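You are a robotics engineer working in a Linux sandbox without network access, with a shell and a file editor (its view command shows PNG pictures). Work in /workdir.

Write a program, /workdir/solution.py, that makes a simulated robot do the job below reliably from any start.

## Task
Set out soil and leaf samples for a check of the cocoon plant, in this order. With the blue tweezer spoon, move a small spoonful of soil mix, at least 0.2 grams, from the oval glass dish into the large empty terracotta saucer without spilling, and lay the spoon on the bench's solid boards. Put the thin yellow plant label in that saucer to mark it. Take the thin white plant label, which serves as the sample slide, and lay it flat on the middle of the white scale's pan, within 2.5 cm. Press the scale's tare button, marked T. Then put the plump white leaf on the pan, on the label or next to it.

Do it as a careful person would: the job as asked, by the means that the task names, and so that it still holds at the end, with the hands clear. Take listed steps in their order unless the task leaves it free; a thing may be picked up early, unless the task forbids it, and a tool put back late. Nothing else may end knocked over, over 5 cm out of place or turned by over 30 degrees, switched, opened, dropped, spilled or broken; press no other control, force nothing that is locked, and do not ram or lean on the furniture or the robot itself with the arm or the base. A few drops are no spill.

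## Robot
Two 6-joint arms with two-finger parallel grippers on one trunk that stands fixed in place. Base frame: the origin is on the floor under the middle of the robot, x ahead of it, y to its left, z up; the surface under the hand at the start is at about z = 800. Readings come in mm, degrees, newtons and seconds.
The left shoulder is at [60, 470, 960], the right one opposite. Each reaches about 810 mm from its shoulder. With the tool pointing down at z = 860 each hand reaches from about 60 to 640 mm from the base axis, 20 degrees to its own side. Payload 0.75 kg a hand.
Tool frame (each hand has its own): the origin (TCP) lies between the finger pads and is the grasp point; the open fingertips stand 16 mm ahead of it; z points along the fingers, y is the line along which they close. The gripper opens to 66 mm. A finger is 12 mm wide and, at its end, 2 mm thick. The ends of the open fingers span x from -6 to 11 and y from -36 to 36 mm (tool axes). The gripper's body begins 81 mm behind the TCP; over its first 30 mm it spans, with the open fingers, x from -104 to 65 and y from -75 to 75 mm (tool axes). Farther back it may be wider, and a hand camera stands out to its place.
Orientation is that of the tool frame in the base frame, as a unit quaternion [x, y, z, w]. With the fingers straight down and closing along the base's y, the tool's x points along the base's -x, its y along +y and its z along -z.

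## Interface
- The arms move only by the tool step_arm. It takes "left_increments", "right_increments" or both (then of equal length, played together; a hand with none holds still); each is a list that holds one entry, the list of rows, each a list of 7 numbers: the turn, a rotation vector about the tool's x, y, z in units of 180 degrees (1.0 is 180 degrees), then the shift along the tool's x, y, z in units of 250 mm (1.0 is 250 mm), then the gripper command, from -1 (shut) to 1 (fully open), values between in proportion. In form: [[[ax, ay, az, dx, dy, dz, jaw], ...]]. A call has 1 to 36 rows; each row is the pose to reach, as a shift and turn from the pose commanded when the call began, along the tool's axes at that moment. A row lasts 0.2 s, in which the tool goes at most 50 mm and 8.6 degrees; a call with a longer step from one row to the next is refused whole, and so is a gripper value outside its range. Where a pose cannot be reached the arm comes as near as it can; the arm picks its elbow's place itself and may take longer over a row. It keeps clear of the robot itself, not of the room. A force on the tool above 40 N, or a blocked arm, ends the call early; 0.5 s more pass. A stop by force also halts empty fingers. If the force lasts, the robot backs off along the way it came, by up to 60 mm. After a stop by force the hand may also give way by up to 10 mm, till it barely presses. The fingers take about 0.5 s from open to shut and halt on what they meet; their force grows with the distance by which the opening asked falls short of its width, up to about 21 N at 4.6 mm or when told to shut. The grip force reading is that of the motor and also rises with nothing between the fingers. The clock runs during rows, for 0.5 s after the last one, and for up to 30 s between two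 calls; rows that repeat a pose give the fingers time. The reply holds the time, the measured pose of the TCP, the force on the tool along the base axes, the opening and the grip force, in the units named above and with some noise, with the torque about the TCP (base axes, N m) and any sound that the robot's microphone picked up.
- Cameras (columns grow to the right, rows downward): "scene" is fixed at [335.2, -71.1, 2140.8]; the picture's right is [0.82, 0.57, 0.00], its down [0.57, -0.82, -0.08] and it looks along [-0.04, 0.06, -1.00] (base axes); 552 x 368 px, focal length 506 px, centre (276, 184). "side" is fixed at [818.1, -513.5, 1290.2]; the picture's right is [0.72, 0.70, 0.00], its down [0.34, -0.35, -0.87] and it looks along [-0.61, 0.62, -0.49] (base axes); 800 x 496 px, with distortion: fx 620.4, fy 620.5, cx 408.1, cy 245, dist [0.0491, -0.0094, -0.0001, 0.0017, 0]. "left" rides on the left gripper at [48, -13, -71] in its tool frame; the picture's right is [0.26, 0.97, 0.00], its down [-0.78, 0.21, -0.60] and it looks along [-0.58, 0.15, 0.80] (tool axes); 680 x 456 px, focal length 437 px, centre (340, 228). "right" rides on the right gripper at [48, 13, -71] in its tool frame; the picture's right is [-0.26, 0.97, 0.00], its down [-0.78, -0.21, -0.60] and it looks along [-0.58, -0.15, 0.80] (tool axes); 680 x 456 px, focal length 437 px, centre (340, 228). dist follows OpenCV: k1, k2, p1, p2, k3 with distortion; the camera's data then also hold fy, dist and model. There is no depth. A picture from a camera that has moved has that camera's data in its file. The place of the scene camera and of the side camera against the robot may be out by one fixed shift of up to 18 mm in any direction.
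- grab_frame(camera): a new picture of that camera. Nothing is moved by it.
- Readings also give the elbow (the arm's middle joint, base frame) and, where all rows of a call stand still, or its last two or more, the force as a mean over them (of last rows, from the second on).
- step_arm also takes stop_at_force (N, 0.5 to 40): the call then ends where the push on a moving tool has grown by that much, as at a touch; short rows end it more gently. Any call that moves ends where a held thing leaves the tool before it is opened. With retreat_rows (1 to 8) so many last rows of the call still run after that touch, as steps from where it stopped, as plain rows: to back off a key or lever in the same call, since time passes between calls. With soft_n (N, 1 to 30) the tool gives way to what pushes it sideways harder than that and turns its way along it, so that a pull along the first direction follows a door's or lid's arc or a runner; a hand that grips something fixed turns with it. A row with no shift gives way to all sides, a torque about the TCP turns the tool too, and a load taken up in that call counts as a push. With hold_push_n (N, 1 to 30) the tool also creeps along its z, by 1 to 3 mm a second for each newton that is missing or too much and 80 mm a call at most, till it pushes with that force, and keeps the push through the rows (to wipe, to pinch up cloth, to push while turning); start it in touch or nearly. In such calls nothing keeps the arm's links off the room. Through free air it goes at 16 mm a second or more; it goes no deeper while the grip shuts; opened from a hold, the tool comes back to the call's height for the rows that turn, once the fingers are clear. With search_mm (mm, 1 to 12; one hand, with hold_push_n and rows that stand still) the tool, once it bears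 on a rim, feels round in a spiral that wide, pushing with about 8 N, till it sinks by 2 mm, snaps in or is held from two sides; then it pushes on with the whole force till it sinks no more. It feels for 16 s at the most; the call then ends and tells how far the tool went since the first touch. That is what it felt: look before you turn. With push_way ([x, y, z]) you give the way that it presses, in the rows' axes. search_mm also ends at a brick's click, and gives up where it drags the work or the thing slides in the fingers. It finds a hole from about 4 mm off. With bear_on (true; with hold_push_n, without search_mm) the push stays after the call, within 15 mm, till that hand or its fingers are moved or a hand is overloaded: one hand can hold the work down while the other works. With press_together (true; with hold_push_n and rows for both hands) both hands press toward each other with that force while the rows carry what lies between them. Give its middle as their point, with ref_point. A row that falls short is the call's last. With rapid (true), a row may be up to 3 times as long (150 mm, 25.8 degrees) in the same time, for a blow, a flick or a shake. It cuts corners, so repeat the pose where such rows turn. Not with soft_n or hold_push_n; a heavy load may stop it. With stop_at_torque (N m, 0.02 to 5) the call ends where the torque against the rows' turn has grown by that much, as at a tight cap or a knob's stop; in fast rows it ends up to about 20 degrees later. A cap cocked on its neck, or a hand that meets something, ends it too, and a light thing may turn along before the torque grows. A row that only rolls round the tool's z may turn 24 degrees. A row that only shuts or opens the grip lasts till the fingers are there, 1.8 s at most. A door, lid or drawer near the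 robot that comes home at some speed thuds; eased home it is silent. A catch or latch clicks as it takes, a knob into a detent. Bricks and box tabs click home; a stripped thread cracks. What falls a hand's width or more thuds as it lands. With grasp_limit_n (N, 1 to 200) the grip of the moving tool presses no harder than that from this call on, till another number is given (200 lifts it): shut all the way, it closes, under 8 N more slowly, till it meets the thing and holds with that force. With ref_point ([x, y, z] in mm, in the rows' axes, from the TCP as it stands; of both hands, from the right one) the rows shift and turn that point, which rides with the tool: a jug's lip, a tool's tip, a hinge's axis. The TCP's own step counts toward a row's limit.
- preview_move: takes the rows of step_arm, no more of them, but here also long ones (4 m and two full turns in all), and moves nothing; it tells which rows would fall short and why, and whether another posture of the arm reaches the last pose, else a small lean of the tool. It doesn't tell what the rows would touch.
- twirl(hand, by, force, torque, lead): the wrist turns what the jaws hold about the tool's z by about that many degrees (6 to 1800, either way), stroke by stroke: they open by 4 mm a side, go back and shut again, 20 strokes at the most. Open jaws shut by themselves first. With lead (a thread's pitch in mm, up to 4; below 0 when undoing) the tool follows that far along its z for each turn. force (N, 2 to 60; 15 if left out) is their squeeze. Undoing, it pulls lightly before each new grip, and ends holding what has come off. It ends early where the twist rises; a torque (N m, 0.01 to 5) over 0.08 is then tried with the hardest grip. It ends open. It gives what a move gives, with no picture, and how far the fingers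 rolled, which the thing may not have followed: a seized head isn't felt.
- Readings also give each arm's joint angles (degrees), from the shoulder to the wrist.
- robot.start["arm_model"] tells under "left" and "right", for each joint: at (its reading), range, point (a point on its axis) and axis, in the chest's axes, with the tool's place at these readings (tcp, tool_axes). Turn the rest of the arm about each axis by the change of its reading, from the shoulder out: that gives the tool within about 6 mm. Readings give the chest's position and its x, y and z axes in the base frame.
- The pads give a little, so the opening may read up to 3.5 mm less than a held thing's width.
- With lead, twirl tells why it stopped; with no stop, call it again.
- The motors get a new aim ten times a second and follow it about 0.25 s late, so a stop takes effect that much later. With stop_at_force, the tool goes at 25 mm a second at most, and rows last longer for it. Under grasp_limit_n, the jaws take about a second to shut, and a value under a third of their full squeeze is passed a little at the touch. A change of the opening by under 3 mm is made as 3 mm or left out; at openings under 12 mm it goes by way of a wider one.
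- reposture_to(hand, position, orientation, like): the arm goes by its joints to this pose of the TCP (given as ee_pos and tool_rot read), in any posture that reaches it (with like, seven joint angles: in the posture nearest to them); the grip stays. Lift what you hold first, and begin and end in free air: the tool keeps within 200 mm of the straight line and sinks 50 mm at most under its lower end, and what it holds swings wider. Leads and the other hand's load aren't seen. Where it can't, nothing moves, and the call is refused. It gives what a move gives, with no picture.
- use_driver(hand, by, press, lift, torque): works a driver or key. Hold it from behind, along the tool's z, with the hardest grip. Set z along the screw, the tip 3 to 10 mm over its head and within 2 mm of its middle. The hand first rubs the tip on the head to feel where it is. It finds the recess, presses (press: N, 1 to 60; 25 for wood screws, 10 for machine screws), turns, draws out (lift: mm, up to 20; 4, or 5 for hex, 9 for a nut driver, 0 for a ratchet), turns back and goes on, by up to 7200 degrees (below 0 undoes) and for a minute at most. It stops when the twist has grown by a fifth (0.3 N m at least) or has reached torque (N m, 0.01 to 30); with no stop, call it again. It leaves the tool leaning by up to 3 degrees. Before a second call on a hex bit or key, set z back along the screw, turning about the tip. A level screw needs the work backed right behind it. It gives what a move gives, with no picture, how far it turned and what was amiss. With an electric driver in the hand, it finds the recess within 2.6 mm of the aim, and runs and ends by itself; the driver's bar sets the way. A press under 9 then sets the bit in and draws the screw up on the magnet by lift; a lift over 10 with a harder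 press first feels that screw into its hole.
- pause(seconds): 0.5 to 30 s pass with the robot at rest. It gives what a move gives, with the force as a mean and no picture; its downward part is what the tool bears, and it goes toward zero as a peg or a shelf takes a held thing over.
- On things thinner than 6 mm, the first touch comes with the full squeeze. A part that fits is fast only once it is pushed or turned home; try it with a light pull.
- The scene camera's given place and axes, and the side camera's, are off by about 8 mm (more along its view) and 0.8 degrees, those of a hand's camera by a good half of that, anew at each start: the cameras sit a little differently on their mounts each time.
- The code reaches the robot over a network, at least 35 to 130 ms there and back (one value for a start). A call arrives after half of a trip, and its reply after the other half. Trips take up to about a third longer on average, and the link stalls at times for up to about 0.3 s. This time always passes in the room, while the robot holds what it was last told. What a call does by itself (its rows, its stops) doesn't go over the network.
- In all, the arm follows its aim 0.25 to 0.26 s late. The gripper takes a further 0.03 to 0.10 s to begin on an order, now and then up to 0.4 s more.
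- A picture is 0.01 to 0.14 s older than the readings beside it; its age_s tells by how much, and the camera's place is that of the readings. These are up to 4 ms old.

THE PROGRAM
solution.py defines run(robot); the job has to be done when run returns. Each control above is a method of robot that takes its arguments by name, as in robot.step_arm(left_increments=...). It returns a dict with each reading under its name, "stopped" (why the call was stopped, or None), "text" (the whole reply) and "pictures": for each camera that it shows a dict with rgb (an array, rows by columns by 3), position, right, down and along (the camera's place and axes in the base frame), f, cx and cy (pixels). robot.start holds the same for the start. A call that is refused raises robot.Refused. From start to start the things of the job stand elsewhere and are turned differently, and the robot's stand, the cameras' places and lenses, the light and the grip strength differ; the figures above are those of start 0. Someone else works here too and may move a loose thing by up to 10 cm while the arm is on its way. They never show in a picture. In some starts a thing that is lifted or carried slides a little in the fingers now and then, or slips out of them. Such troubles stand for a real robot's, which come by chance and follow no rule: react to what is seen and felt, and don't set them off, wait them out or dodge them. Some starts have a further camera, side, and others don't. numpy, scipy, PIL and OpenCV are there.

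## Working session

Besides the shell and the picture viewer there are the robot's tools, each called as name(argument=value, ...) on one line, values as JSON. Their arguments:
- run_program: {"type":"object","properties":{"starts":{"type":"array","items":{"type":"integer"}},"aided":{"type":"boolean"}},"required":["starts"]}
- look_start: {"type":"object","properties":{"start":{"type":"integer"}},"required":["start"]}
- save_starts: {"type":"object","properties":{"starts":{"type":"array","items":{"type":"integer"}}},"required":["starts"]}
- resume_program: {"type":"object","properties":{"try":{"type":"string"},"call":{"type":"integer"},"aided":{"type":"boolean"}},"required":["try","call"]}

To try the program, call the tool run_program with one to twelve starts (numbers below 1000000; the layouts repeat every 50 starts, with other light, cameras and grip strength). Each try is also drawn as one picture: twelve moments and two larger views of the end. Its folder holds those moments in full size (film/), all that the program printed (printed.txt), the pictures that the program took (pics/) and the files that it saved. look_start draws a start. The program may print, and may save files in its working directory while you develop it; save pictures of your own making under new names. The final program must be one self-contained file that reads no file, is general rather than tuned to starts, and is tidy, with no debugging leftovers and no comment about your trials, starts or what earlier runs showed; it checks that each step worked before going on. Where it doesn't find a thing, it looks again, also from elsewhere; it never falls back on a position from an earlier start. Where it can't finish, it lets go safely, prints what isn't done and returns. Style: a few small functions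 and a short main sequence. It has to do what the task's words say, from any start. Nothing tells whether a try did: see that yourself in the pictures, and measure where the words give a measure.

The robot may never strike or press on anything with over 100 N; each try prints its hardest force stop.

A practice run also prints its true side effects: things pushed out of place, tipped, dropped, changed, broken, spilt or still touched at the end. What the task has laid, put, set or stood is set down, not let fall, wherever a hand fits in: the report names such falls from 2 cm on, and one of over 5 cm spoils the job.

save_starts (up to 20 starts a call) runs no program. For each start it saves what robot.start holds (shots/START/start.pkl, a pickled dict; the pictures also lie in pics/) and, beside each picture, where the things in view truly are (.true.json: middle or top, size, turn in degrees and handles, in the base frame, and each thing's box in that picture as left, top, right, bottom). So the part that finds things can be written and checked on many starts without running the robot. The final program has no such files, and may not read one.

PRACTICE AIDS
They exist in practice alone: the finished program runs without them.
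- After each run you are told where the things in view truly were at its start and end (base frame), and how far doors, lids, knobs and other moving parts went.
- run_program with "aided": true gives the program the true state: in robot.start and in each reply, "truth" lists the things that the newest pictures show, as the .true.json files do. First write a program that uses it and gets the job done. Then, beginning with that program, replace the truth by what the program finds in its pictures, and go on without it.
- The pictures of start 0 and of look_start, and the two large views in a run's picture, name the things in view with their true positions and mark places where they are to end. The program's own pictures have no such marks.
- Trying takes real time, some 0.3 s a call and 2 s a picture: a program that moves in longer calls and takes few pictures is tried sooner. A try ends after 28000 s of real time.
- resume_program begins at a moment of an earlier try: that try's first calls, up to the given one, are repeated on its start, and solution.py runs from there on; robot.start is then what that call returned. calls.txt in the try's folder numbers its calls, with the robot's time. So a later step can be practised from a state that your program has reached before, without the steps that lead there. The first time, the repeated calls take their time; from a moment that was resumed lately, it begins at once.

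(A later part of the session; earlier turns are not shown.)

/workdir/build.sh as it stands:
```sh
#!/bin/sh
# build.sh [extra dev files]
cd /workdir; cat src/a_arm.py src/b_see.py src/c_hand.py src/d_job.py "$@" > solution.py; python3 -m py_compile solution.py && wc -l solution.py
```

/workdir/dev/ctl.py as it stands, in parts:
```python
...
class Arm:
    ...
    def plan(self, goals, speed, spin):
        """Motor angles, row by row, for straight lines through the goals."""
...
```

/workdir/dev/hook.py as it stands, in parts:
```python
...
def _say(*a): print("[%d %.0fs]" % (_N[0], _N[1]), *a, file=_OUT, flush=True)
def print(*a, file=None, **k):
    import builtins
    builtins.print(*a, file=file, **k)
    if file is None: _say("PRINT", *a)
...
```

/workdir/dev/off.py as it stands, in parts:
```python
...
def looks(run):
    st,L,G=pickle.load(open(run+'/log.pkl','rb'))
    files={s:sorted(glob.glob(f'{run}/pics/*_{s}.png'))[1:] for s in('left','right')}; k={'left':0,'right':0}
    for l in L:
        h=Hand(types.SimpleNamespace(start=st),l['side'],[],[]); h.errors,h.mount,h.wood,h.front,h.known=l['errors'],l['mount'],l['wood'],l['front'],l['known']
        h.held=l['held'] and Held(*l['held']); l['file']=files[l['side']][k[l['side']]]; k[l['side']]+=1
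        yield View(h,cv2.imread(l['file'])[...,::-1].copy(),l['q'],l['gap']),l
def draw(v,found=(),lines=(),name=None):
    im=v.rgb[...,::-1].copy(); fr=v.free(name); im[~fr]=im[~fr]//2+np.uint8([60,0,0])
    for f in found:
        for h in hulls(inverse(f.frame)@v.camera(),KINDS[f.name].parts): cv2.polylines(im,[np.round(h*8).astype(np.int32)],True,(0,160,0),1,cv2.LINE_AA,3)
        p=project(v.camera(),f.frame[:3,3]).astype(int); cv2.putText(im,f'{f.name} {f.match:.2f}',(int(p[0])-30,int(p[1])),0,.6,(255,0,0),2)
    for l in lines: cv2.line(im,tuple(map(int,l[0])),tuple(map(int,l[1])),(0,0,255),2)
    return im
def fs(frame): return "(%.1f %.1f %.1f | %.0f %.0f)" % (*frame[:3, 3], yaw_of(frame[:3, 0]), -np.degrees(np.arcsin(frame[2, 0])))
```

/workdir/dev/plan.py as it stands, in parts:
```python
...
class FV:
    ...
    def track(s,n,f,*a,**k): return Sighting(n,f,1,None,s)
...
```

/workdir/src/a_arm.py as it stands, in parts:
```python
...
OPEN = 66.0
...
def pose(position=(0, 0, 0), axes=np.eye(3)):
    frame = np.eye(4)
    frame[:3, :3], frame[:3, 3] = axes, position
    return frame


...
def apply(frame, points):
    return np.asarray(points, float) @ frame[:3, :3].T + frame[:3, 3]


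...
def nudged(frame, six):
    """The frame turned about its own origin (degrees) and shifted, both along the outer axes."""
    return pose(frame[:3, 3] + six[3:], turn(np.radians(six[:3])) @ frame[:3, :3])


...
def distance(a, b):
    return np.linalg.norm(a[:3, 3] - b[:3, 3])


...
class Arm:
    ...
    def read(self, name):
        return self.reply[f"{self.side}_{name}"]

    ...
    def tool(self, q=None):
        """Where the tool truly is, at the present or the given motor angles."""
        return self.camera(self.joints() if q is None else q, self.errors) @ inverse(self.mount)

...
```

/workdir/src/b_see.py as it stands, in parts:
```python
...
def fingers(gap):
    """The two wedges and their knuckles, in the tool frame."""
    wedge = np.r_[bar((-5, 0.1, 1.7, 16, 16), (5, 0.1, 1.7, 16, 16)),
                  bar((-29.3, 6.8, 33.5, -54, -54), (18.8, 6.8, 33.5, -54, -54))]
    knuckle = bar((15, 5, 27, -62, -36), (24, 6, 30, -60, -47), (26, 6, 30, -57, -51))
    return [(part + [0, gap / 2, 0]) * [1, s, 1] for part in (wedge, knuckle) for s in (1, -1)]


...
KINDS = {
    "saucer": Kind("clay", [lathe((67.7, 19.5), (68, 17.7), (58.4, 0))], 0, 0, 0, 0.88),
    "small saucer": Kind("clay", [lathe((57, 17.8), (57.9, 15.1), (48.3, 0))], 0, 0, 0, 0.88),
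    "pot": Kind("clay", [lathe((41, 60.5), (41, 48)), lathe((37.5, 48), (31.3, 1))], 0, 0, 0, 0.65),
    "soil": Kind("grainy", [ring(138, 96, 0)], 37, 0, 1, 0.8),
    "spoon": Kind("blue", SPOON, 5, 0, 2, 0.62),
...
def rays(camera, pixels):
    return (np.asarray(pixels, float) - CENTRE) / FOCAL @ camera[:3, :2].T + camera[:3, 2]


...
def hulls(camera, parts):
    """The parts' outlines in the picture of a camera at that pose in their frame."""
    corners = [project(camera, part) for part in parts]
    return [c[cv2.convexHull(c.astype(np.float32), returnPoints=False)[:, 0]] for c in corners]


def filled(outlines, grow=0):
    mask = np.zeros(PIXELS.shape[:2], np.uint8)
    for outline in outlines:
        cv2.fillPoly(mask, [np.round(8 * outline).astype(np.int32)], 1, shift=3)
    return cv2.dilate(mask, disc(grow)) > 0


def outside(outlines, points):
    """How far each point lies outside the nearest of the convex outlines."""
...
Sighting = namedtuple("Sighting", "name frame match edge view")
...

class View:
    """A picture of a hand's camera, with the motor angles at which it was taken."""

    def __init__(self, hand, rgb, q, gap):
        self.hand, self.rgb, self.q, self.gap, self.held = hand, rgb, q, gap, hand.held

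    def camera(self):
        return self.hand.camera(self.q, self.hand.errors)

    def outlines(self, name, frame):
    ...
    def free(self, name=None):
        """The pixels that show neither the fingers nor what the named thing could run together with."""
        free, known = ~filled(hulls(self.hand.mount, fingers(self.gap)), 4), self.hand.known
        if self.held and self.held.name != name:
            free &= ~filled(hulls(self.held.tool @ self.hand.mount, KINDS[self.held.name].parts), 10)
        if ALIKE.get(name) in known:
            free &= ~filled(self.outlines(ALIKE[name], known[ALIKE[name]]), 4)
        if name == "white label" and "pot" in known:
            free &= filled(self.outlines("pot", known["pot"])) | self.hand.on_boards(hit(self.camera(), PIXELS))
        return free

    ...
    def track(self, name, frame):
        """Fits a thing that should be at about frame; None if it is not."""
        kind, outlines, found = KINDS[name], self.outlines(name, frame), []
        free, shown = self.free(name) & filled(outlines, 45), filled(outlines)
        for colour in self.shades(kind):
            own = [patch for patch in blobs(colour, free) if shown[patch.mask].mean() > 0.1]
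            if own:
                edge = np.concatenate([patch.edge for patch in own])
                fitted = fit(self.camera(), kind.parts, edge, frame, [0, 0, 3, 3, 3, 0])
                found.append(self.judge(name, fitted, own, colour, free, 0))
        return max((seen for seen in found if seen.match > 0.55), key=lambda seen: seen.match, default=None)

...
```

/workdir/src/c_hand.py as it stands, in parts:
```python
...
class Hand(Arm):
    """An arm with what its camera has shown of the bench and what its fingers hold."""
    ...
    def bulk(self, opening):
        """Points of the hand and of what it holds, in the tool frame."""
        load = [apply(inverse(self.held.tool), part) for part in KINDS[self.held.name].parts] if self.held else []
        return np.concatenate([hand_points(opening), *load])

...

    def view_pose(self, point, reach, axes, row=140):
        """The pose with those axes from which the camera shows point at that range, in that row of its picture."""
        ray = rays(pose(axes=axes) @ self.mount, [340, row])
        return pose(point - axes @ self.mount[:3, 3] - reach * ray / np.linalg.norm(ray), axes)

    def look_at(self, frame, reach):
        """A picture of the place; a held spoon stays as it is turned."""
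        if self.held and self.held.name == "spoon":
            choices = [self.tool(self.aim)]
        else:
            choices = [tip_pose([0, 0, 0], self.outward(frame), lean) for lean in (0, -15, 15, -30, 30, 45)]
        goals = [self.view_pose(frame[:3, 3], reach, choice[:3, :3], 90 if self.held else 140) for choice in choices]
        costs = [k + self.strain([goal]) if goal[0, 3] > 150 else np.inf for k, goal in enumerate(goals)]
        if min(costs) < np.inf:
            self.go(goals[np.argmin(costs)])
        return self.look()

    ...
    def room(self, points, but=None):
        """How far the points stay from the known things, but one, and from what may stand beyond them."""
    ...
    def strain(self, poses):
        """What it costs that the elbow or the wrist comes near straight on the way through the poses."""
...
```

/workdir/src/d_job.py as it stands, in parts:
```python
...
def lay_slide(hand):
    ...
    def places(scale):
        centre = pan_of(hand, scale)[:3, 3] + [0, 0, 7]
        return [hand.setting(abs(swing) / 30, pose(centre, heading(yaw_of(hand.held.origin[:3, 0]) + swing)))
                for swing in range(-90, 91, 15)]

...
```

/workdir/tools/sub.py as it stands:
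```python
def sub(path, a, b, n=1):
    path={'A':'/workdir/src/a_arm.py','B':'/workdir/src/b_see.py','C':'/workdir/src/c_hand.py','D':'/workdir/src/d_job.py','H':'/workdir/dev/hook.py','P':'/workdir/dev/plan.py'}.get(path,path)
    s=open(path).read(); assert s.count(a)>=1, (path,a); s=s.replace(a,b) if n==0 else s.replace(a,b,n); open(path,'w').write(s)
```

View /workdir/view/a.png

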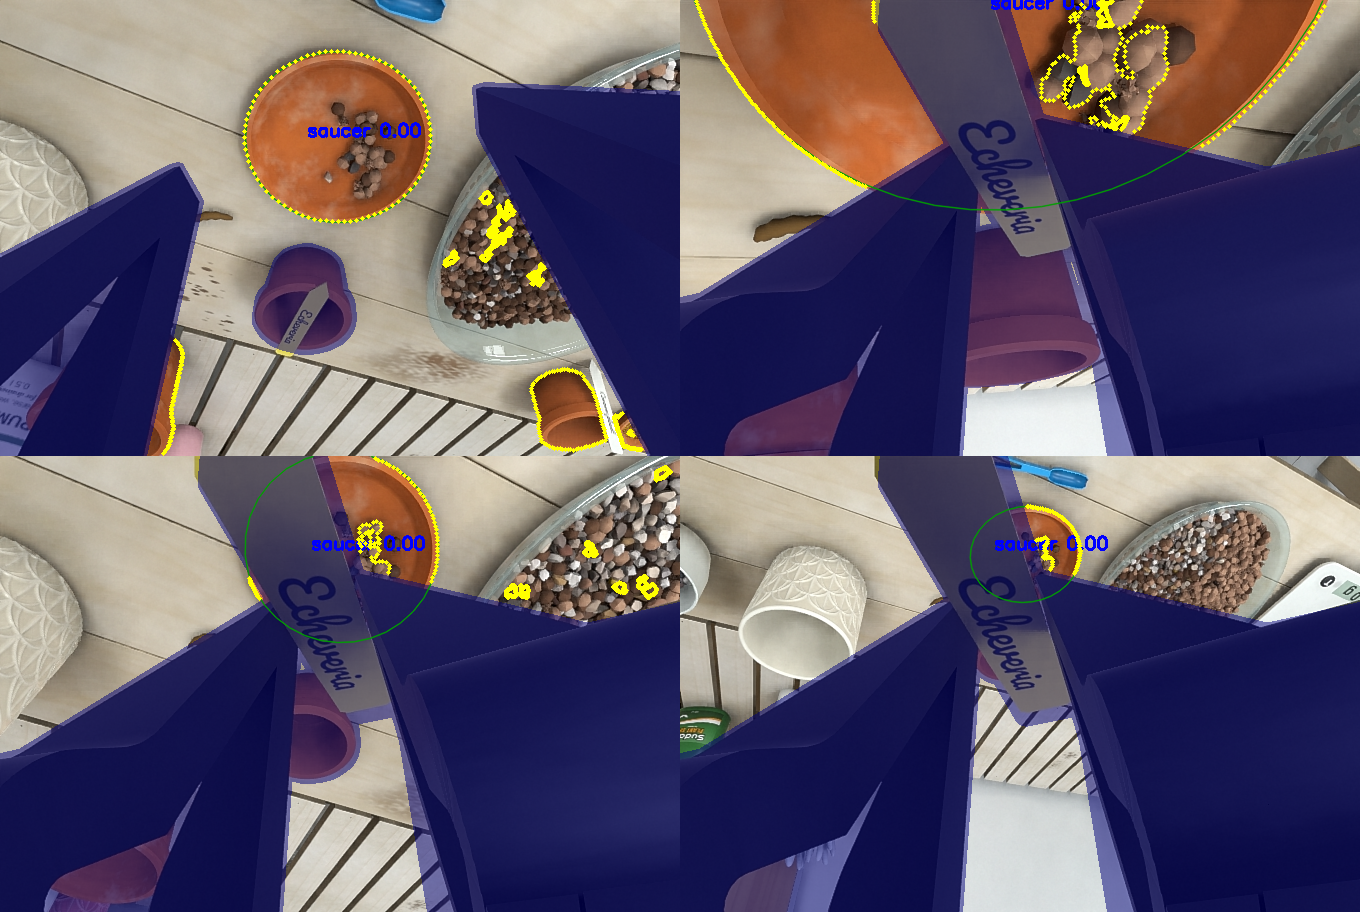

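```bash
cd /workdir && for s in 1043 604; do grep -A9 "locate leaf" runs/032_start$s/dev.txt | cut -c1-170; done; grep -B3 -A6 "~ white" runs/032_start734/dev.txt | cut -c1-170; grep -A12 "locate button" runs/032_start1043/dev.txt | grep -A3 -E "track button|locate scale" | cut -c1-150 | tail -22
```

```text
[166 339s] locate leaf (557.5 173.1 805.0 | 118 -0) m0.88 true [553.0, 174.0, 805.0] y-61.0 t30
[166 339s]   way cost 0.3 room 18 z axis [ 0.08 -0.15 -0.98]
[170 345s]   track leaf (557.8 171.3 805.0 | 117 -0) m0.86 d1.9 true [553.0, 174.0, 805.0] y-61.0 t30
[176 352s]   closed in, off by [1.  0.1 4. ] force [-9.8, 6.8, 3.2]
[177 354s]   grip 0 -> 10.5 tip [558.7 171.5 805.1]
[178 356s]   way cost 0.4 room 70 z axis [ 0.18  0.   -0.98]
[181 362s]       held leaf [ 5.  -3.3  1.6] yaw/tilt 0.0 21 exp (415.0 204.7 857.4 | 180 0) gap 10.5
[181 362s]   track scale (395.7 186.1 800.0 | 180 -0) m1.00 d0.4 true [391.0, 189.0, 809.0] y-91.0 t0
[184 366s]   closed in, off by [-0.8 -0.7  0.3] force [2.6, -2.7, 6.3]
[185 367s]   grip 22 -> 22.4 tip [412.9 205.9 824.4]
[170 348s] locate leaf (530.2 267.9 805.0 | 53 -0) m0.82 true [532.0, 268.0, 805.0] y55.0 t30
[170 348s]   way cost 1.8 room 10 z axis [-0.11 -0.14 -0.98]
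[173 356s]   track leaf (528.1 264.9 805.0 | 55 -0) m0.86 d3.6 true [532.0, 268.0, 805.0] y55.0 t30
[179 364s]   closed in, off by [ 1.4 -1.   3.9] force [3.4, 0.0, 5.9]
[180 367s]     ~ cocoon plant leaf [532.0, 268.0, 805.0] -> [535.0, 266.0, 806.0] 55.0 0
[180 367s]   grip 0 -> 9.6 tip [530.3 263.  806.2]
[181 369s]   way cost 0.3 room 74 z axis [ 0.17  0.01 -0.99]
[183 376s]       held leaf [ 2.  -2.2  1.3] yaw/tilt 179.0 0 exp (407.0 311.8 855.7 | 179 0) gap 9.6
[183 376s]   track scale (388.0 290.8 800.0 | 180 -0) m1.00 d0.5 true [390.0, 290.0, 809.0] y-90.0 t0
[187 381s]   closed in, off by [ 0.2 -0.4  0.3] force [2.8, -2.3, 6.3]
[121 265s]   way cost 0.0 room 18 z axis [ 0.87  0.02 -0.5 ]
[124 271s]   track white label (631.7 170.0 848.5 | -2 -76) m0.99 d1.0 true [626.0, 170.0, 848.0] y0.0 t76
[130 279s]   closed in, off by [-1.6 -1.8  1.5] force [-13.9, 8.6, 4.7]
[131 281s]     ~ white label [626.0, 170.0, 848.0] -> [624.0, 167.0, 848.0] 0.0 71
[131 281s]   grip 0 -> 15.7 tip [642.2 166.3 886.2]
[132 283s]   way cost 0.4 room 36 z axis [-0.27  0.01 -0.96]
[134 288s]       held white label [-6.  -3.4 -3.9] yaw/tilt -2.0 8 exp (462.1 239.2 856.9 | -2 -0) gap 15.7
[134 288s]   track scale (444.9 239.6 800.0 | -180 -0) m1.00 d0.5 true [440.0, 240.0, 809.0] y-90.0 t0
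[137 292s]   closed in, off by [-0.5 -0.6 -0. ] force [2.7, -1.4, 4.6]
[138 294s]   grip 28 -> 27.8 tip [500.9 234.1 823.1]
[118 261s] == slide_laid False
[120 265s] locate white label (581.6 117.0 848.5 | 1 -76) m0.96 true [576.0, 120.0, 848.0] y0.0 t76
--
[141 303s] locate scale (395.5 186.1 800.0 | 179 -0) m1.00 true [391.0, 189.0, 809.0] y-91.0 t0
[143 306s]   marks 162 [14.  1.]
[143 306s] == slide_laid True
[143 306s] == tared False
--
[149 314s]   track button (308.1 132.6 800.0 | 149 -0) m0.94 d0.2 true [304.0, 135.0, 819.0] yNone tNone
[150 316s]   grip 0 -> 0.0 tip [308.8 133.4 844.6]
[155 322s] ['heard: click']
[156 324s] == press_tare None
--
[162 332s] locate scale (395.5 185.8 800.0 | 179 -0) m1.00 true [391.0, 189.0, 809.0] y-91.0 t0
[164 335s]   marks 162 [15.  2.]
[164 335s] == leaf_added False
[166 339s] locate leaf (557.5 173.1 805.0 | 118 -0) m0.88 true [553.0, 174.0, 805.0] y-61.0 t30
--
[192 378s] locate scale (396.1 185.7 800.0 | 179 -0) m0.99 true [391.0, 189.0, 809.0] y-91.0 t0
[194 381s]   marks 574 [ 4. 19.]
[194 381s] == leaf_added True
[195 385s] == park None
```

```bash
cd /workdir && grep -A9 "locate white" runs/032_start1043/dev.txt | cut -c1-170; for r in runs/029_* runs/030_* runs/032_*; do awk -v r=$r '/locate leaf/{f=1;n=0} f&&/track leaf/{split($1,a,"["); t=a[2]} f&&/closed in/&&n==0{split($1,a,"["); printf "%s calls %d %s", r, a[2]-t, substr($0,index($0,"off by")+6); n=1} f&&/grip 0/{printf " gap %s", $6} f&&/held leaf/{printf " %s\n", substr($0,index($0,"leaf")+5,20); f=0}' $r/dev.txt; done | sed 's/runs\///' | cut -c1-140
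```

```text
[120 265s] locate white label (581.6 117.0 848.5 | 1 -76) m0.96 true [576.0, 120.0, 848.0] y0.0 t76
[120 265s]   way cost 0.0 room 18 z axis [ 0.87  0.02 -0.5 ]
[125 273s]   track white label (583.2 117.6 848.5 | -0 -76) m0.99 d1.7 true [576.0, 120.0, 848.0] y0.0 t76
[127 277s]   closed in, off by [-0.2  0.9 -0.7] force [-15.6, 12.7, 4.6]
[128 280s]   grip 0 -> 15.7 tip [596.5 118.5 884.1]
[129 281s]   way cost 0.0 room 33 z axis [-0.28  0.01 -0.96]
[131 286s]       held white label [-3.2  3.7 -3. ] yaw/tilt -1.0 8 exp (413.2 187.3 856.0 | -1 -0) gap 15.7
[131 286s]   track scale (395.2 187.6 800.0 | 180 -0) m1.00 d0.5 true [390.0, 190.0, 809.0] y-90.0 t0
[133 290s]   closed in, off by [ 0.2 -0.7 -0. ] force [3.7, -4.5, 5.9]
[134 291s]   grip 28 -> 27.6 tip [451.4 188.4 820.4]
029_start17 calls 6  [ 0.9 -0.   1.5] force [-17.9, 9.8, 4.4] gap 10.6 [ 1.3 -0.2  2. ] yaw
029_start23 calls 6  [1.1 0.1 2.2] force [-13.0, 4.0, 1.4] gap 9.6 [-0.3 -2.5  1.2] yaw
029_start29 calls 3  [0.7 0.7 1. ] force [10.7, -0.5, 8.3] gap 10.8 [-0.3  0.1 -0.1] yaw
029_start31 calls 2  [-0.6  0.8  0.8] force [4.9, -3.2, 5.8] gap 10.6 [-2.1  0.7  0.2] yaw
029_start32 calls 3  [0.6 0.4 0.6] force [8.1, -1.8, 9.1] gap 11.2 [-10.8   1.5   1.4] 
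029_start33 calls 3  [1.2 0.4 1.3] force [-16.4, 4.8, 4.8] gap 9.9 [-1.6  0.9  0.4] yaw
029_start45 calls 6  [ 1.2 -0.6  2.1] force [3.8, -2.3, 5.0] gap 10.1 [-4.3 -3.5  1.4] yaw
029_start47 calls 2  [-0.5 -0.8  1. ] force [-16.0, 6.3, 5.0] gap 11.0 [5.5 0.2 0.6] yaw/ti
029_start63 calls 6  [ 3.1 -3.5  1.8] force [-18.7, 7.2, 1.9] gap 10.8 [0.4 4.8 0.1] yaw/ti
030_start110 calls 4  [ 0.3 -0.3  0.5] force [-14.2, 2.8, 3.4] gap 10.5 [-2.5  2.3  0.7] yaw
030_start161 calls 2  [-0.2 -0.1  0.4] force [1.8, 0.9, 5.2] gap 10.4 [ 9.1 -0.5 -0.4] yaw
030_start2 calls 2  [ 0.8 -1.2  0.4] force [1.0, -0.4, 4.8] gap 10.6 [0.4 1.4 0.6] yaw/ti
030_start20 calls 5  [0.5 1.  0.6] force [5.3, -0.9, 5.8] gap 10.4 [ 6.8 -1.8 -1.8] yaw
030_start212 calls 3  [-0.1  0.4  1.3] force [-15.5, 5.5, 6.1] gap 10.9 [-4.8 -1.6  0.8] yaw
030_start264 calls 6  [1.  2.5 0.7] force [8.5, -2.0, 5.6] gap 10.9 [-1.8 -0.2  0.3] yaw
030_start315 calls 6  [ 2.3 -0.7  2.3] force [3.1, -1.9, 6.6] gap 10.8 [ 2.7 -2.   0.9] yaw
030_start368 calls 6  [-1.   0.3  0.7] force [-6.1, 0.5, 9.3] gap 11.1 [-3.6  4.   0.5] yaw
030_start419 calls 2  [-0.3 -0.3  1.7] force [3.5, -0.5, 5.7] gap 10.3runs/030_start44 calls 4  [ 0.3 -0.2  0.9] force [-20.5, 9.1, 4.8] gap
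030_start472 calls 3  [-0.5 -0.5 -0.2] force [1.8, 0.5, 4.6] gap 10.4 [-2.3 -0.1 -0.3] yaw
030_start526 calls 5  [1.  0.7 0.7] force [0.4, -0.1, 5.5] gap 10.6 [ 5.1  0.5 -0.3] yaw
032_start1043 calls 6  [1.  0.1 4. ] force [-9.8, 6.8, 3.2] gap 10.5 [ 5.  -3.3  1.6] yaw
032_start1096 calls 6  [0.7 0.4 0.7] force [-13.6, 6.5, 4.4] gap 11.1 [10.6  0.2  1.3] yaw
032_start1148 calls 6  [-0.2  0.1  2.4] force [-13.7, 7.4, 4.8] gap 11.2 [-9.  -0.4  0.6] yaw
032_start604 calls 6  [ 1.4 -1.   3.9] force [3.4, 0.0, 5.9] gap 9.6 [ 2.  -2.2  1.3] yaw
032_start627 calls 5  [0.8 0.1 0.7] force [3.8, -0.9, 4.9] gap 10.9 [5.1 0.7 0.5] yaw/ti
032_start678 calls 4  [0.6 0.4 1.4] force [4.9, -1.9, 6.0] gap 11.2 [-8.4 -0.7  0.7] yaw
032_start734 calls 3  [-0.5  0.3  0.6] force [2.8, -1.1, 5.7] gap 10.6 [ 4.6 -0.7 -0.2] yaw
032_start785 calls 6  [-0.7  1.4  0.3] force [-6.8, 2.8, 6.1] gap 10.8 [-4.7 -0.9  0.7] yaw
032_start889 calls 3  [0.1 0.  0.5] force [-15.1, 5.8, 5.2] gap 10.8 [3.2 1.1 0.4] yaw/ti
032_start941 calls 6  [-0.5 -0.4  1.9] force [-13.5, 6.3, 3.1] gap 10.6 [ 5.7 -1.9  0.9] yaw
032_start992 calls 6  [0.2 0.3 2.5] force [4.2, -0.6, 5.2] gap 10.4 [ 5.2 -2.3 -0.7] yaw
```

```bash
cd /workdir && python3 - <<'E'
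exec(open('tools/sub.py').read())
sub('B','''class View:
    """A picture''','''def unhidden(mount, gap, held):
    """The pixels that show neither the fingers nor what they hold."""
    free = ~filled(hulls(mount, fingers(gap)), 4)
    return free & ~filled(hulls(held.tool @ mount, KINDS[held.name].parts), 10) if held else free


class View:
    """A picture''')
sub('B','''        free, known = ~filled(hulls(self.hand.mount, fingers(self.gap)), 4), self.hand.known
        if self.held and self.held.name != name:
            free &= ~filled(hulls(self.held.tool @ self.hand.mount, KINDS[self.held.name].parts), 10)
''','''        free, known = unhidden(self.hand.mount, self.gap, self.held), self.hand.known
''')
sub('B','''            if own:
                edge = np.concatenate([patch.edge for patch in own])
                fitted =''','''            edge = np.array([point for patch in own for point in patch.edge[outside(outlines, patch.edge) > -45]])
            if len(edge):
                fitted =''')
sub('C','''    def view_pose(self, point, reach, axes, row=140):
        """The pose with those axes from which the camera shows point at that range, in that row of its picture."""
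        ray = rays(pose(axes=axes) @ self.mount, [340, row])
''','''    def view_pose(self, point, reach, axes):
        """The pose with those axes from which the camera shows point at that range, where nothing hides it."""
        pixel = (340, 140)
        if self.held:
            free = np.pad(unhidden(self.mount, self.read("finger_gap"), self.held), 1).astype(np.uint8)
            pixel = cv2.minMaxLoc(cv2.distanceTransform(free, cv2.DIST_L2, 5))[3]
        ray = rays(pose(axes=axes) @ self.mount, pixel)
''')
sub('C','choice[:3, :3], 90 if self.held else 140) for','choice[:3, :3]) for')
sub('D','[:3, 3] + [0, 0, 7]','[:3, 3] + [0, 0, 8]')
E
cat > /tmp/a.py <<'E'
exec(open('/workdir/dev/off.py').read())
ims=[]
for run in ('runs/032_start838','runs/032_start941'):
  for v,l in looks(run):
    if v.held and 'approach' in l['by'][-2:] or v.held and 'scoop' in l['by'][-2:]:
        name='soil' if 'scoop' in l['by'][-2:] else 'saucer' if l['side']=='right' else 'scale'
        s=v.track(name,l['known'][name])
        free=np.pad(v.free(),1).astype(np.uint8); r=cv2.minMaxLoc(cv2.distanceTransform(free,cv2.DIST_L2,5))
        print(l['n'],v.held.name,name,s and (fs(s.frame),round(s.match,2),round(distance(s.frame,l['known'][name]),1)),r[1],r[3])
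        im=draw(v,[s] if s else []); cv2.circle(im,r[3],int(r[1]),(0,0,255),2)
        if '941' in run or l['n']==84: ims.append(cv2.resize(im,None,fx=.66,fy=.66))
cv2.imwrite('view/a.png',np.vstack([np.hstack(ims[:3]),np.hstack(ims[3:6])]))
E
python3 /tmp/a.py
```

```text
43 spoon soil ('(407.2 44.2 837.0 | 173 -0)', np.float64(0.95), np.float64(0.7)) 94.0 (94, 146)
47 spoon saucer ('(432.0 -160.6 800.0 | 80 -0)', np.float64(0.99), np.float64(1.1)) 94.0 (94, 146)
84 yellow label saucer ('(433.6 -159.3 800.0 | 89 -0)', np.float64(0.85), np.float64(1.4)) 109.0 (109, 109)
120 yellow label saucer ('(433.3 -159.7 800.0 | 79 -0)', np.float64(0.85), np.float64(0.7)) 108.25117492675781 (109, 109)
156 yellow label saucer ('(433.5 -159.8 800.0 | 79 -0)', np.float64(0.85), np.float64(0.9)) 108.0 (108, 110)
195 yellow label saucer ('(432.9 -160.1 800.0 | 81 -0)', np.float64(0.86), np.float64(0.7)) 109.0 (109, 109)
235 yellow label saucer ('(433.1 -159.6 800.0 | 79 -0)', np.float64(0.86), np.float64(0.6)) 109.0 (109, 109)
270 yellow label saucer ('(433.2 -159.7 800.0 | 82 -0)', np.float64(0.86), np.float64(1.0)) 106.0 (106, 115)
41 spoon soil ('(402.7 -0.7 837.0 | 167 -0)', np.float64(0.96), np.float64(7.0)) 109.0 (109, 167)
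45 spoon saucer ('(424.5 -213.8 800.0 | -140 -0)', np.float64(0.97), np.float64(1.1)) 109.0 (109, 167)
84 yellow label saucer ('(425.9 -213.9 800.0 | -142 -0)', np.float64(0.9), np.float64(0.4)) 123.4356689453125 (124, 124)
132 white label scale ('(393.3 238.4 800.0 | 179 -0)', np.float64(1.0), np.float64(0.8)) 114.0 (566, 114)
177 leaf scale ('(392.9 237.9 800.0 | 180 -0)', np.float64(1.0), np.float64(0.1)) 116.0 (564, 116)
```

View /workdir/view/a.png

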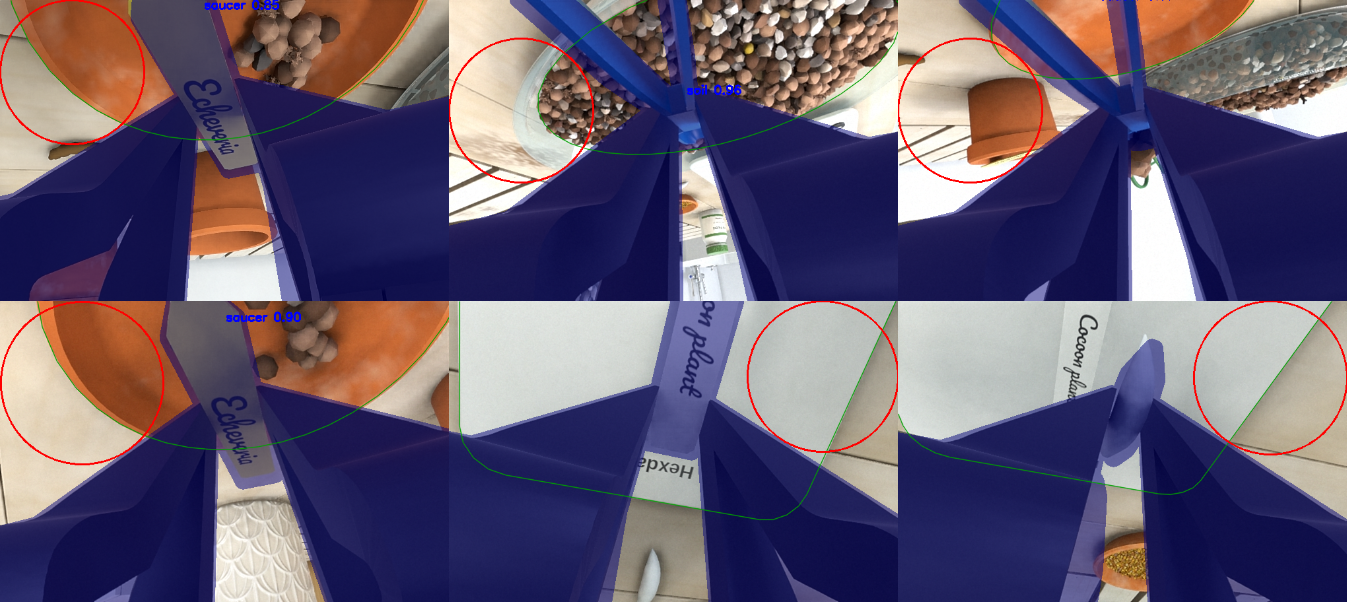

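```bash
cd /workdir && cat > dev/plan2.py <<'E'
# offline: with a held thing, the first track fails; are the second looks reachable?
import sys
ARG=sys.argv[1:]; src=open('/workdir/dev/plan.py').read(); head,main=src.split("if __name__=='__main__':")
exec(head)
FL=[0]
def track(s,n,f,*a,**k):
    if s.h.held and n!='soil':
        FL[0]+=1
        if FL[0]%2: 
            if True:
                r=190+1.1*np.ptp(np.concatenate(KINDS[n].parts)[:,1]); q=s.h.aim.copy()
                for k in (1,1.7):
                    p=s.h.aim.copy(); s.h.look_at(f,r*k); WAYS.append('%s%s:%s'%(s.h.held.name[0],k,'NO' if np.allclose(p,s.h.aim) else 'ok'))
            return None
    return Sighting(n,f,1,None,s)
FV.track=track; Hand.go=_g; Hand.choose=_c
exec("if True:"+main)
E
(python3 dev/plan2.py 0 3 8 13 16 19 24 25 > /tmp/q1.txt & python3 dev/plan2.py 30 32 37 38 40 43 47 49 > /tmp/q2.txt; wait); cat /tmp/q1.txt /tmp/q2.txt | cut -c1-200
```

```text
0 All done.
    cream -13 q5 21 q3 50 soil -46 away 94 saucer -13 slide 1 tare -1 leaf 1 | ways s1:ok s1.7:ok y1:ok y1.7:NO w1:ok w1.7:NO l1:ok l1.7:NO | rows 1563 7s
3 All done.
    cream 35 q5 24 q3 64 soil -11 away 92 saucer -13 slide 1 tare -1 leaf 1 | ways s1:ok s1.7:ok y1:ok y1.7:NO w1:ok w1.7:NO l1:ok l1.7:NO | rows 1631 7s
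8 All done.
    cream 48 q5 24 q3 49 soil -11 away 77 saucer -13 slide 1 tare -1 leaf 1 | ways s1:ok s1.7:ok y1:ok y1.7:NO w1:ok w1.7:NO l1:ok l1.7:NO | rows 1680 7s
13 All done.
    cream 32 q5 24 q3 53 soil -11 away 102 saucer -13 slide 1 tare -1 leaf 0 | ways s1:ok s1.7:ok y1:ok y1.7:NO w1:ok w1.7:NO l1:ok l1.7:NO | rows 1600 7s
16 All done.
    cream 32 q5 22 q3 49 soil -11 away 118 saucer -13 slide 1 tare -1 leaf -1 | ways s1:ok s1.7:NO y1:ok y1.7:ok w1:ok w1.7:NO l1:ok l1.7:NO | rows 1555 6s
19 All done.
    cream 39 q5 24 q3 48 soil -11 away 85 saucer -13 slide 1 tare -1 leaf 1 | ways s1:ok s1.7:ok y1:ok y1.7:ok w1:ok w1.7:NO l1:ok l1.7:NO | rows 1559 6s
24 All done.
    cream 42 q5 16 q3 53 soil -11 away 102 saucer -13 slide 1 tare -1 leaf 1 | ways s1:ok s1.7:NO y1:ok y1.7:ok w1:ok w1.7:NO l1:ok l1.7:NO | rows 1509 7s
25 All done.
    cream -13 q5 25 q3 50 soil -46 away 85 saucer -14 slide 1 tare -1 leaf 1 | ways s1:ok s1.7:NO y1:ok y1.7:ok w1:ok w1.7:NO l1:ok l1.7:NO | rows 1529 6s
30 All done.
    cream -13 q5 21 q3 50 soil -46 away 85 saucer -13 slide 1 tare -1 leaf -0 | ways s1:ok s1.7:ok y1:ok y1.7:NO w1:ok w1.7:NO l1:ok l1.7:NO | rows 1630 8s
32 All done.
    cream -3 q5 24 q3 50 soil -47 away 87 saucer -14 slide 1 tare -1 leaf 1 | ways s1:ok s1.7:NO y1:ok y1.7:ok w1:ok w1.7:NO l1:ok l1.7:NO | rows 1613 7s
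37 All done.
    cream -13 q5 23 q3 50 soil -46 away 112 saucer -14 slide 1 tare -1 leaf 1 | ways s1:ok s1.7:NO y1:ok y1.7:ok w1:ok w1.7:NO l1:ok l1.7:NO | rows 1594 7s
38 All done.
    cream -13 q5 21 q3 50 soil -46 away 85 saucer -13 slide 1 tare -1 leaf 0 | ways s1:ok s1.7:ok y1:ok y1.7:NO w1:ok w1.7:NO l1:ok l1.7:NO | rows 1548 7s
40 All done.
    cream 32 q5 17 q3 63 soil -11 away 78 saucer -13 slide 1 tare -1 leaf 1 | ways s1:ok s1.7:ok y1:ok y1.7:NO w1:ok w1.7:NO l1:ok l1.7:NO | rows 1528 7s
43 All done.
    cream 35 q5 25 q3 48 soil -11 away 98 saucer -13 slide 1 tare -1 leaf 1 | ways s1:ok s1.7:ok y1:ok y1.7:NO w1:ok w1.7:NO l1:ok l1.7:NO | rows 1551 6s
47 All done.
    cream 32 q5 18 q3 53 soil -11 away 96 saucer -13 slide 1 tare -1 leaf 1 | ways s1:ok s1.7:ok y1:ok y1.7:ok w1:ok w1.7:NO l1:ok l1.7:NO | rows 1565 7s
49 All done.
    cream 50 q5 27 q3 53 soil -11 away 85 saucer -13 slide 1 tare -1 leaf 1 | ways s1:ok s1.7:NO y1:ok y1.7:ok w1:ok w1.7:NO l1:ok l1.7:NO | rows 1521 6s
```

```bash
cd /workdir && python3 - <<'E'
exec(open('tools/sub.py').read())
sub('B','''def unhidden(mount, gap, held):
    """The pixels that show neither the fingers nor what they hold."""
    free = ~filled(hulls(mount, fingers(gap)), 4)
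    return free & ~filled(hulls(held.tool @ mount, KINDS[held.name].parts), 10) if held else free


''','')
sub('B','''        free, known = unhidden(self.hand.mount, self.gap, self.held), self.hand.known
''','''        free, known = ~filled(hulls(self.hand.mount, fingers(self.gap)), 4), self.hand.known
        if self.held:
            free &= ~filled(hulls(self.held.tool @ self.hand.mount, KINDS[self.held.name].parts), 10)
''')
sub('C','''where nothing hides it."""
        pixel = (340, 140)
        if self.held:
            free = np.pad(unhidden(self.mount, self.read("finger_gap"), self.held), 1).astype(np.uint8)
            pixel = cv2.minMaxLoc(cv2.distanceTransform(free, cv2.DIST_L2, 5))[3]
        ray = rays(pose(axes=axes) @ self.mount, pixel)
''','''beside what is held."""
        ray = rays(pose(axes=axes) @ self.mount, [340 - 150 * self.sign, 65] if self.held else [340, 140])
''')
sub('C','''        costs = [k + self.strain([goal]) if goal[0, 3] > 150 else np.inf for k, goal in enumerate(goals)]
        if min(costs) < np.inf:
''','''        goals = [goal for goal in goals if goal[0, 3] > 150 and self.room(apply(goal, self.bulk(OPEN))).min() > 10]
        costs = [k + self.strain([goal]) for k, goal in enumerate(goals)]
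        if min(costs, default=np.inf) < np.inf:
''')
E
(python3 dev/plan2.py 0 3 8 13 16 19 24 25 > /tmp/q1.txt & python3 dev/plan2.py 30 32 37 38 40 43 47 49 > /tmp/q2.txt; wait); cat /tmp/q1.txt /tmp/q2.txt | grep -v done | cut -c1-200
```

```text
    cream 30 q5 21 q3 55 soil -11 away 94 saucer -13 slide 1 tare -1 leaf 1 | ways s1:NO s1.7:ok y1:ok y1.7:ok w1:ok w1.7:NO l1:ok l1.7:NO | rows 1548 7s
    cream 47 q5 24 q3 64 soil -11 away 92 saucer -13 slide 1 tare -1 leaf 1 | ways s1:ok s1.7:ok y1:ok y1.7:ok w1:ok w1.7:NO l1:ok l1.7:NO | rows 1619 7s
    cream 56 q5 24 q3 51 soil -11 away 77 saucer -13 slide 1 tare -1 leaf 1 | ways s1:ok s1.7:ok y1:ok y1.7:ok w1:ok w1.7:ok l1:ok l1.7:ok | rows 1750 6s
    cream 44 q5 24 q3 53 soil -11 away 102 saucer -13 slide 1 tare -1 leaf 0 | ways s1:ok s1.7:ok y1:ok y1.7:ok w1:ok w1.7:NO l1:ok l1.7:NO | rows 1594 6s
    cream 44 q5 22 q3 49 soil -11 away 118 saucer -13 slide 1 tare -1 leaf -1 | ways s1:ok s1.7:ok y1:ok y1.7:ok w1:ok w1.7:ok l1:ok l1.7:ok | rows 1627 6s
    cream 46 q5 24 q3 53 soil -11 away 85 saucer -13 slide 1 tare -1 leaf 1 | ways s1:ok s1.7:ok y1:ok y1.7:ok w1:ok w1.7:ok l1:ok l1.7:ok | rows 1593 6s
    cream 46 q5 16 q3 53 soil -11 away 102 saucer -13 slide 1 tare -1 leaf 1 | ways s1:ok s1.7:ok y1:ok y1.7:ok w1:ok w1.7:ok l1:ok l1.7:ok | rows 1587 7s
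    cream 30 q5 25 q3 50 soil -16 away 85 saucer -14 slide 1 tare -1 leaf 1 | ways s1:NO s1.7:ok y1:ok y1.7:ok w1:ok w1.7:ok l1:ok l1.7:ok | rows 1597 6s
    cream 30 q5 21 q3 55 soil -11 away 85 saucer -13 slide 1 tare -1 leaf -0 | ways s1:NO s1.7:ok y1:ok y1.7:ok w1:ok w1.7:NO l1:ok l1.7:NO | rows 1615 7s
    cream 33 q5 24 q3 50 soil -16 away 87 saucer -14 slide 1 tare -1 leaf 1 | ways s1:NO s1.7:NO y1:ok y1.7:ok w1:ok w1.7:ok l1:ok l1.7:ok | rows 1619 7s
    cream 30 q5 23 q3 50 soil -16 away 112 saucer -14 slide 1 tare -1 leaf 1 | ways s1:NO s1.7:ok y1:ok y1.7:ok w1:ok w1.7:ok l1:ok l1.7:ok | rows 1669 7s
    cream 30 q5 21 q3 55 soil -11 away 85 saucer -13 slide 1 tare -1 leaf 0 | ways s1:NO s1.7:ok y1:ok y1.7:ok w1:ok w1.7:NO l1:ok l1.7:NO | rows 1533 6s
    cream 44 q5 17 q3 63 soil -11 away 78 saucer -13 slide 1 tare -1 leaf 1 | ways s1:ok s1.7:ok y1:ok y1.7:ok w1:ok w1.7:NO l1:ok l1.7:NO | rows 1520 6s
    cream 44 q5 25 q3 51 soil -11 away 98 saucer -13 slide 1 tare -1 leaf 1 | ways s1:ok s1.7:ok y1:ok y1.7:ok w1:ok w1.7:ok l1:ok l1.7:ok | rows 1619 6s
    cream 44 q5 18 q3 53 soil -11 away 96 saucer -13 slide 1 tare -1 leaf 1 | ways s1:ok s1.7:ok y1:ok y1.7:ok w1:ok w1.7:ok l1:ok l1.7:ok | rows 1607 6s
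    cream 62 q5 27 q3 53 soil -11 away 85 saucer -13 slide 1 tare -1 leaf 1 | ways s1:ok s1.7:ok y1:ok y1.7:ok w1:ok w1.7:ok l1:ok l1.7:ok | rows 1601 6s
```

```bash
cd /workdir && python3 - <<'E'
exec(open('tools/sub.py').read())
sub('C','''        """A picture of the place; a held spoon stays as it is turned."""
        if self.held and self.held.name == "spoon":
            choices = [self.tool(self.aim)]
''','''        """A picture of the place; a held spoon stays level."""
        if self.held and self.held.name == "spoon":
            choices = [nudged(self.tool(self.aim), [0, 0, swing, 0, 0, 0]) for swing in (0, -20, 20, -40, 40)]
''')
E
(python3 dev/plan2.py 0 25 30 > /tmp/q1.txt & python3 dev/plan2.py 32 37 38 > /tmp/q2.txt; wait); cat /tmp/q1.txt /tmp/q2.txt | grep -v done | cut -c1-200
cat > dev/x8.py <<'E'
# forces the first check of a place to fail while a thing is held, so that the second look is exercised
_tk = View.track; _seen_once = set()
def _track(v, name, frame):
    if v.held and name != "soil" and (v.held.name, name) not in _seen_once:
        _seen_once.add((v.held.name, name)); _say("  (track withheld)"); return None
    return _tk(v, name, frame)
View.track = _track
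E
./build.sh dev/hook.py dev/x8.py
```

```text
    cream 57 q5 21 q3 55 soil -11 away 94 saucer -13 slide 1 tare -1 leaf 1 | ways s1:ok s1.7:ok y1:ok y1.7:ok w1:ok w1.7:NO l1:ok l1.7:NO | rows 1555 7s
    cream 57 q5 25 q3 50 soil -16 away 85 saucer -14 slide 1 tare -1 leaf 1 | ways s1:ok s1.7:ok y1:ok y1.7:ok w1:ok w1.7:ok l1:ok l1.7:ok | rows 1603 6s
    cream 57 q5 21 q3 55 soil -11 away 85 saucer -13 slide 1 tare -1 leaf -0 | ways s1:ok s1.7:ok y1:ok y1.7:ok w1:ok w1.7:NO l1:ok l1.7:NO | rows 1622 6s
    cream 33 q5 24 q3 50 soil -16 away 87 saucer -14 slide 1 tare -1 leaf 1 | ways s1:ok s1.7:ok y1:ok y1.7:ok w1:ok w1.7:ok l1:ok l1.7:ok | rows 1683 7s
    cream 57 q5 23 q3 50 soil -16 away 112 saucer -14 slide 1 tare -1 leaf 1 | ways s1:ok s1.7:ok y1:ok y1.7:ok w1:ok w1.7:ok l1:ok l1.7:ok | rows 1675 7s
    cream 57 q5 21 q3 55 soil -11 away 85 saucer -13 slide 1 tare -1 leaf 0 | ways s1:ok s1.7:ok y1:ok y1.7:ok w1:ok w1.7:NO l1:ok l1.7:NO | rows 1540 6s
1298 solution.py
```

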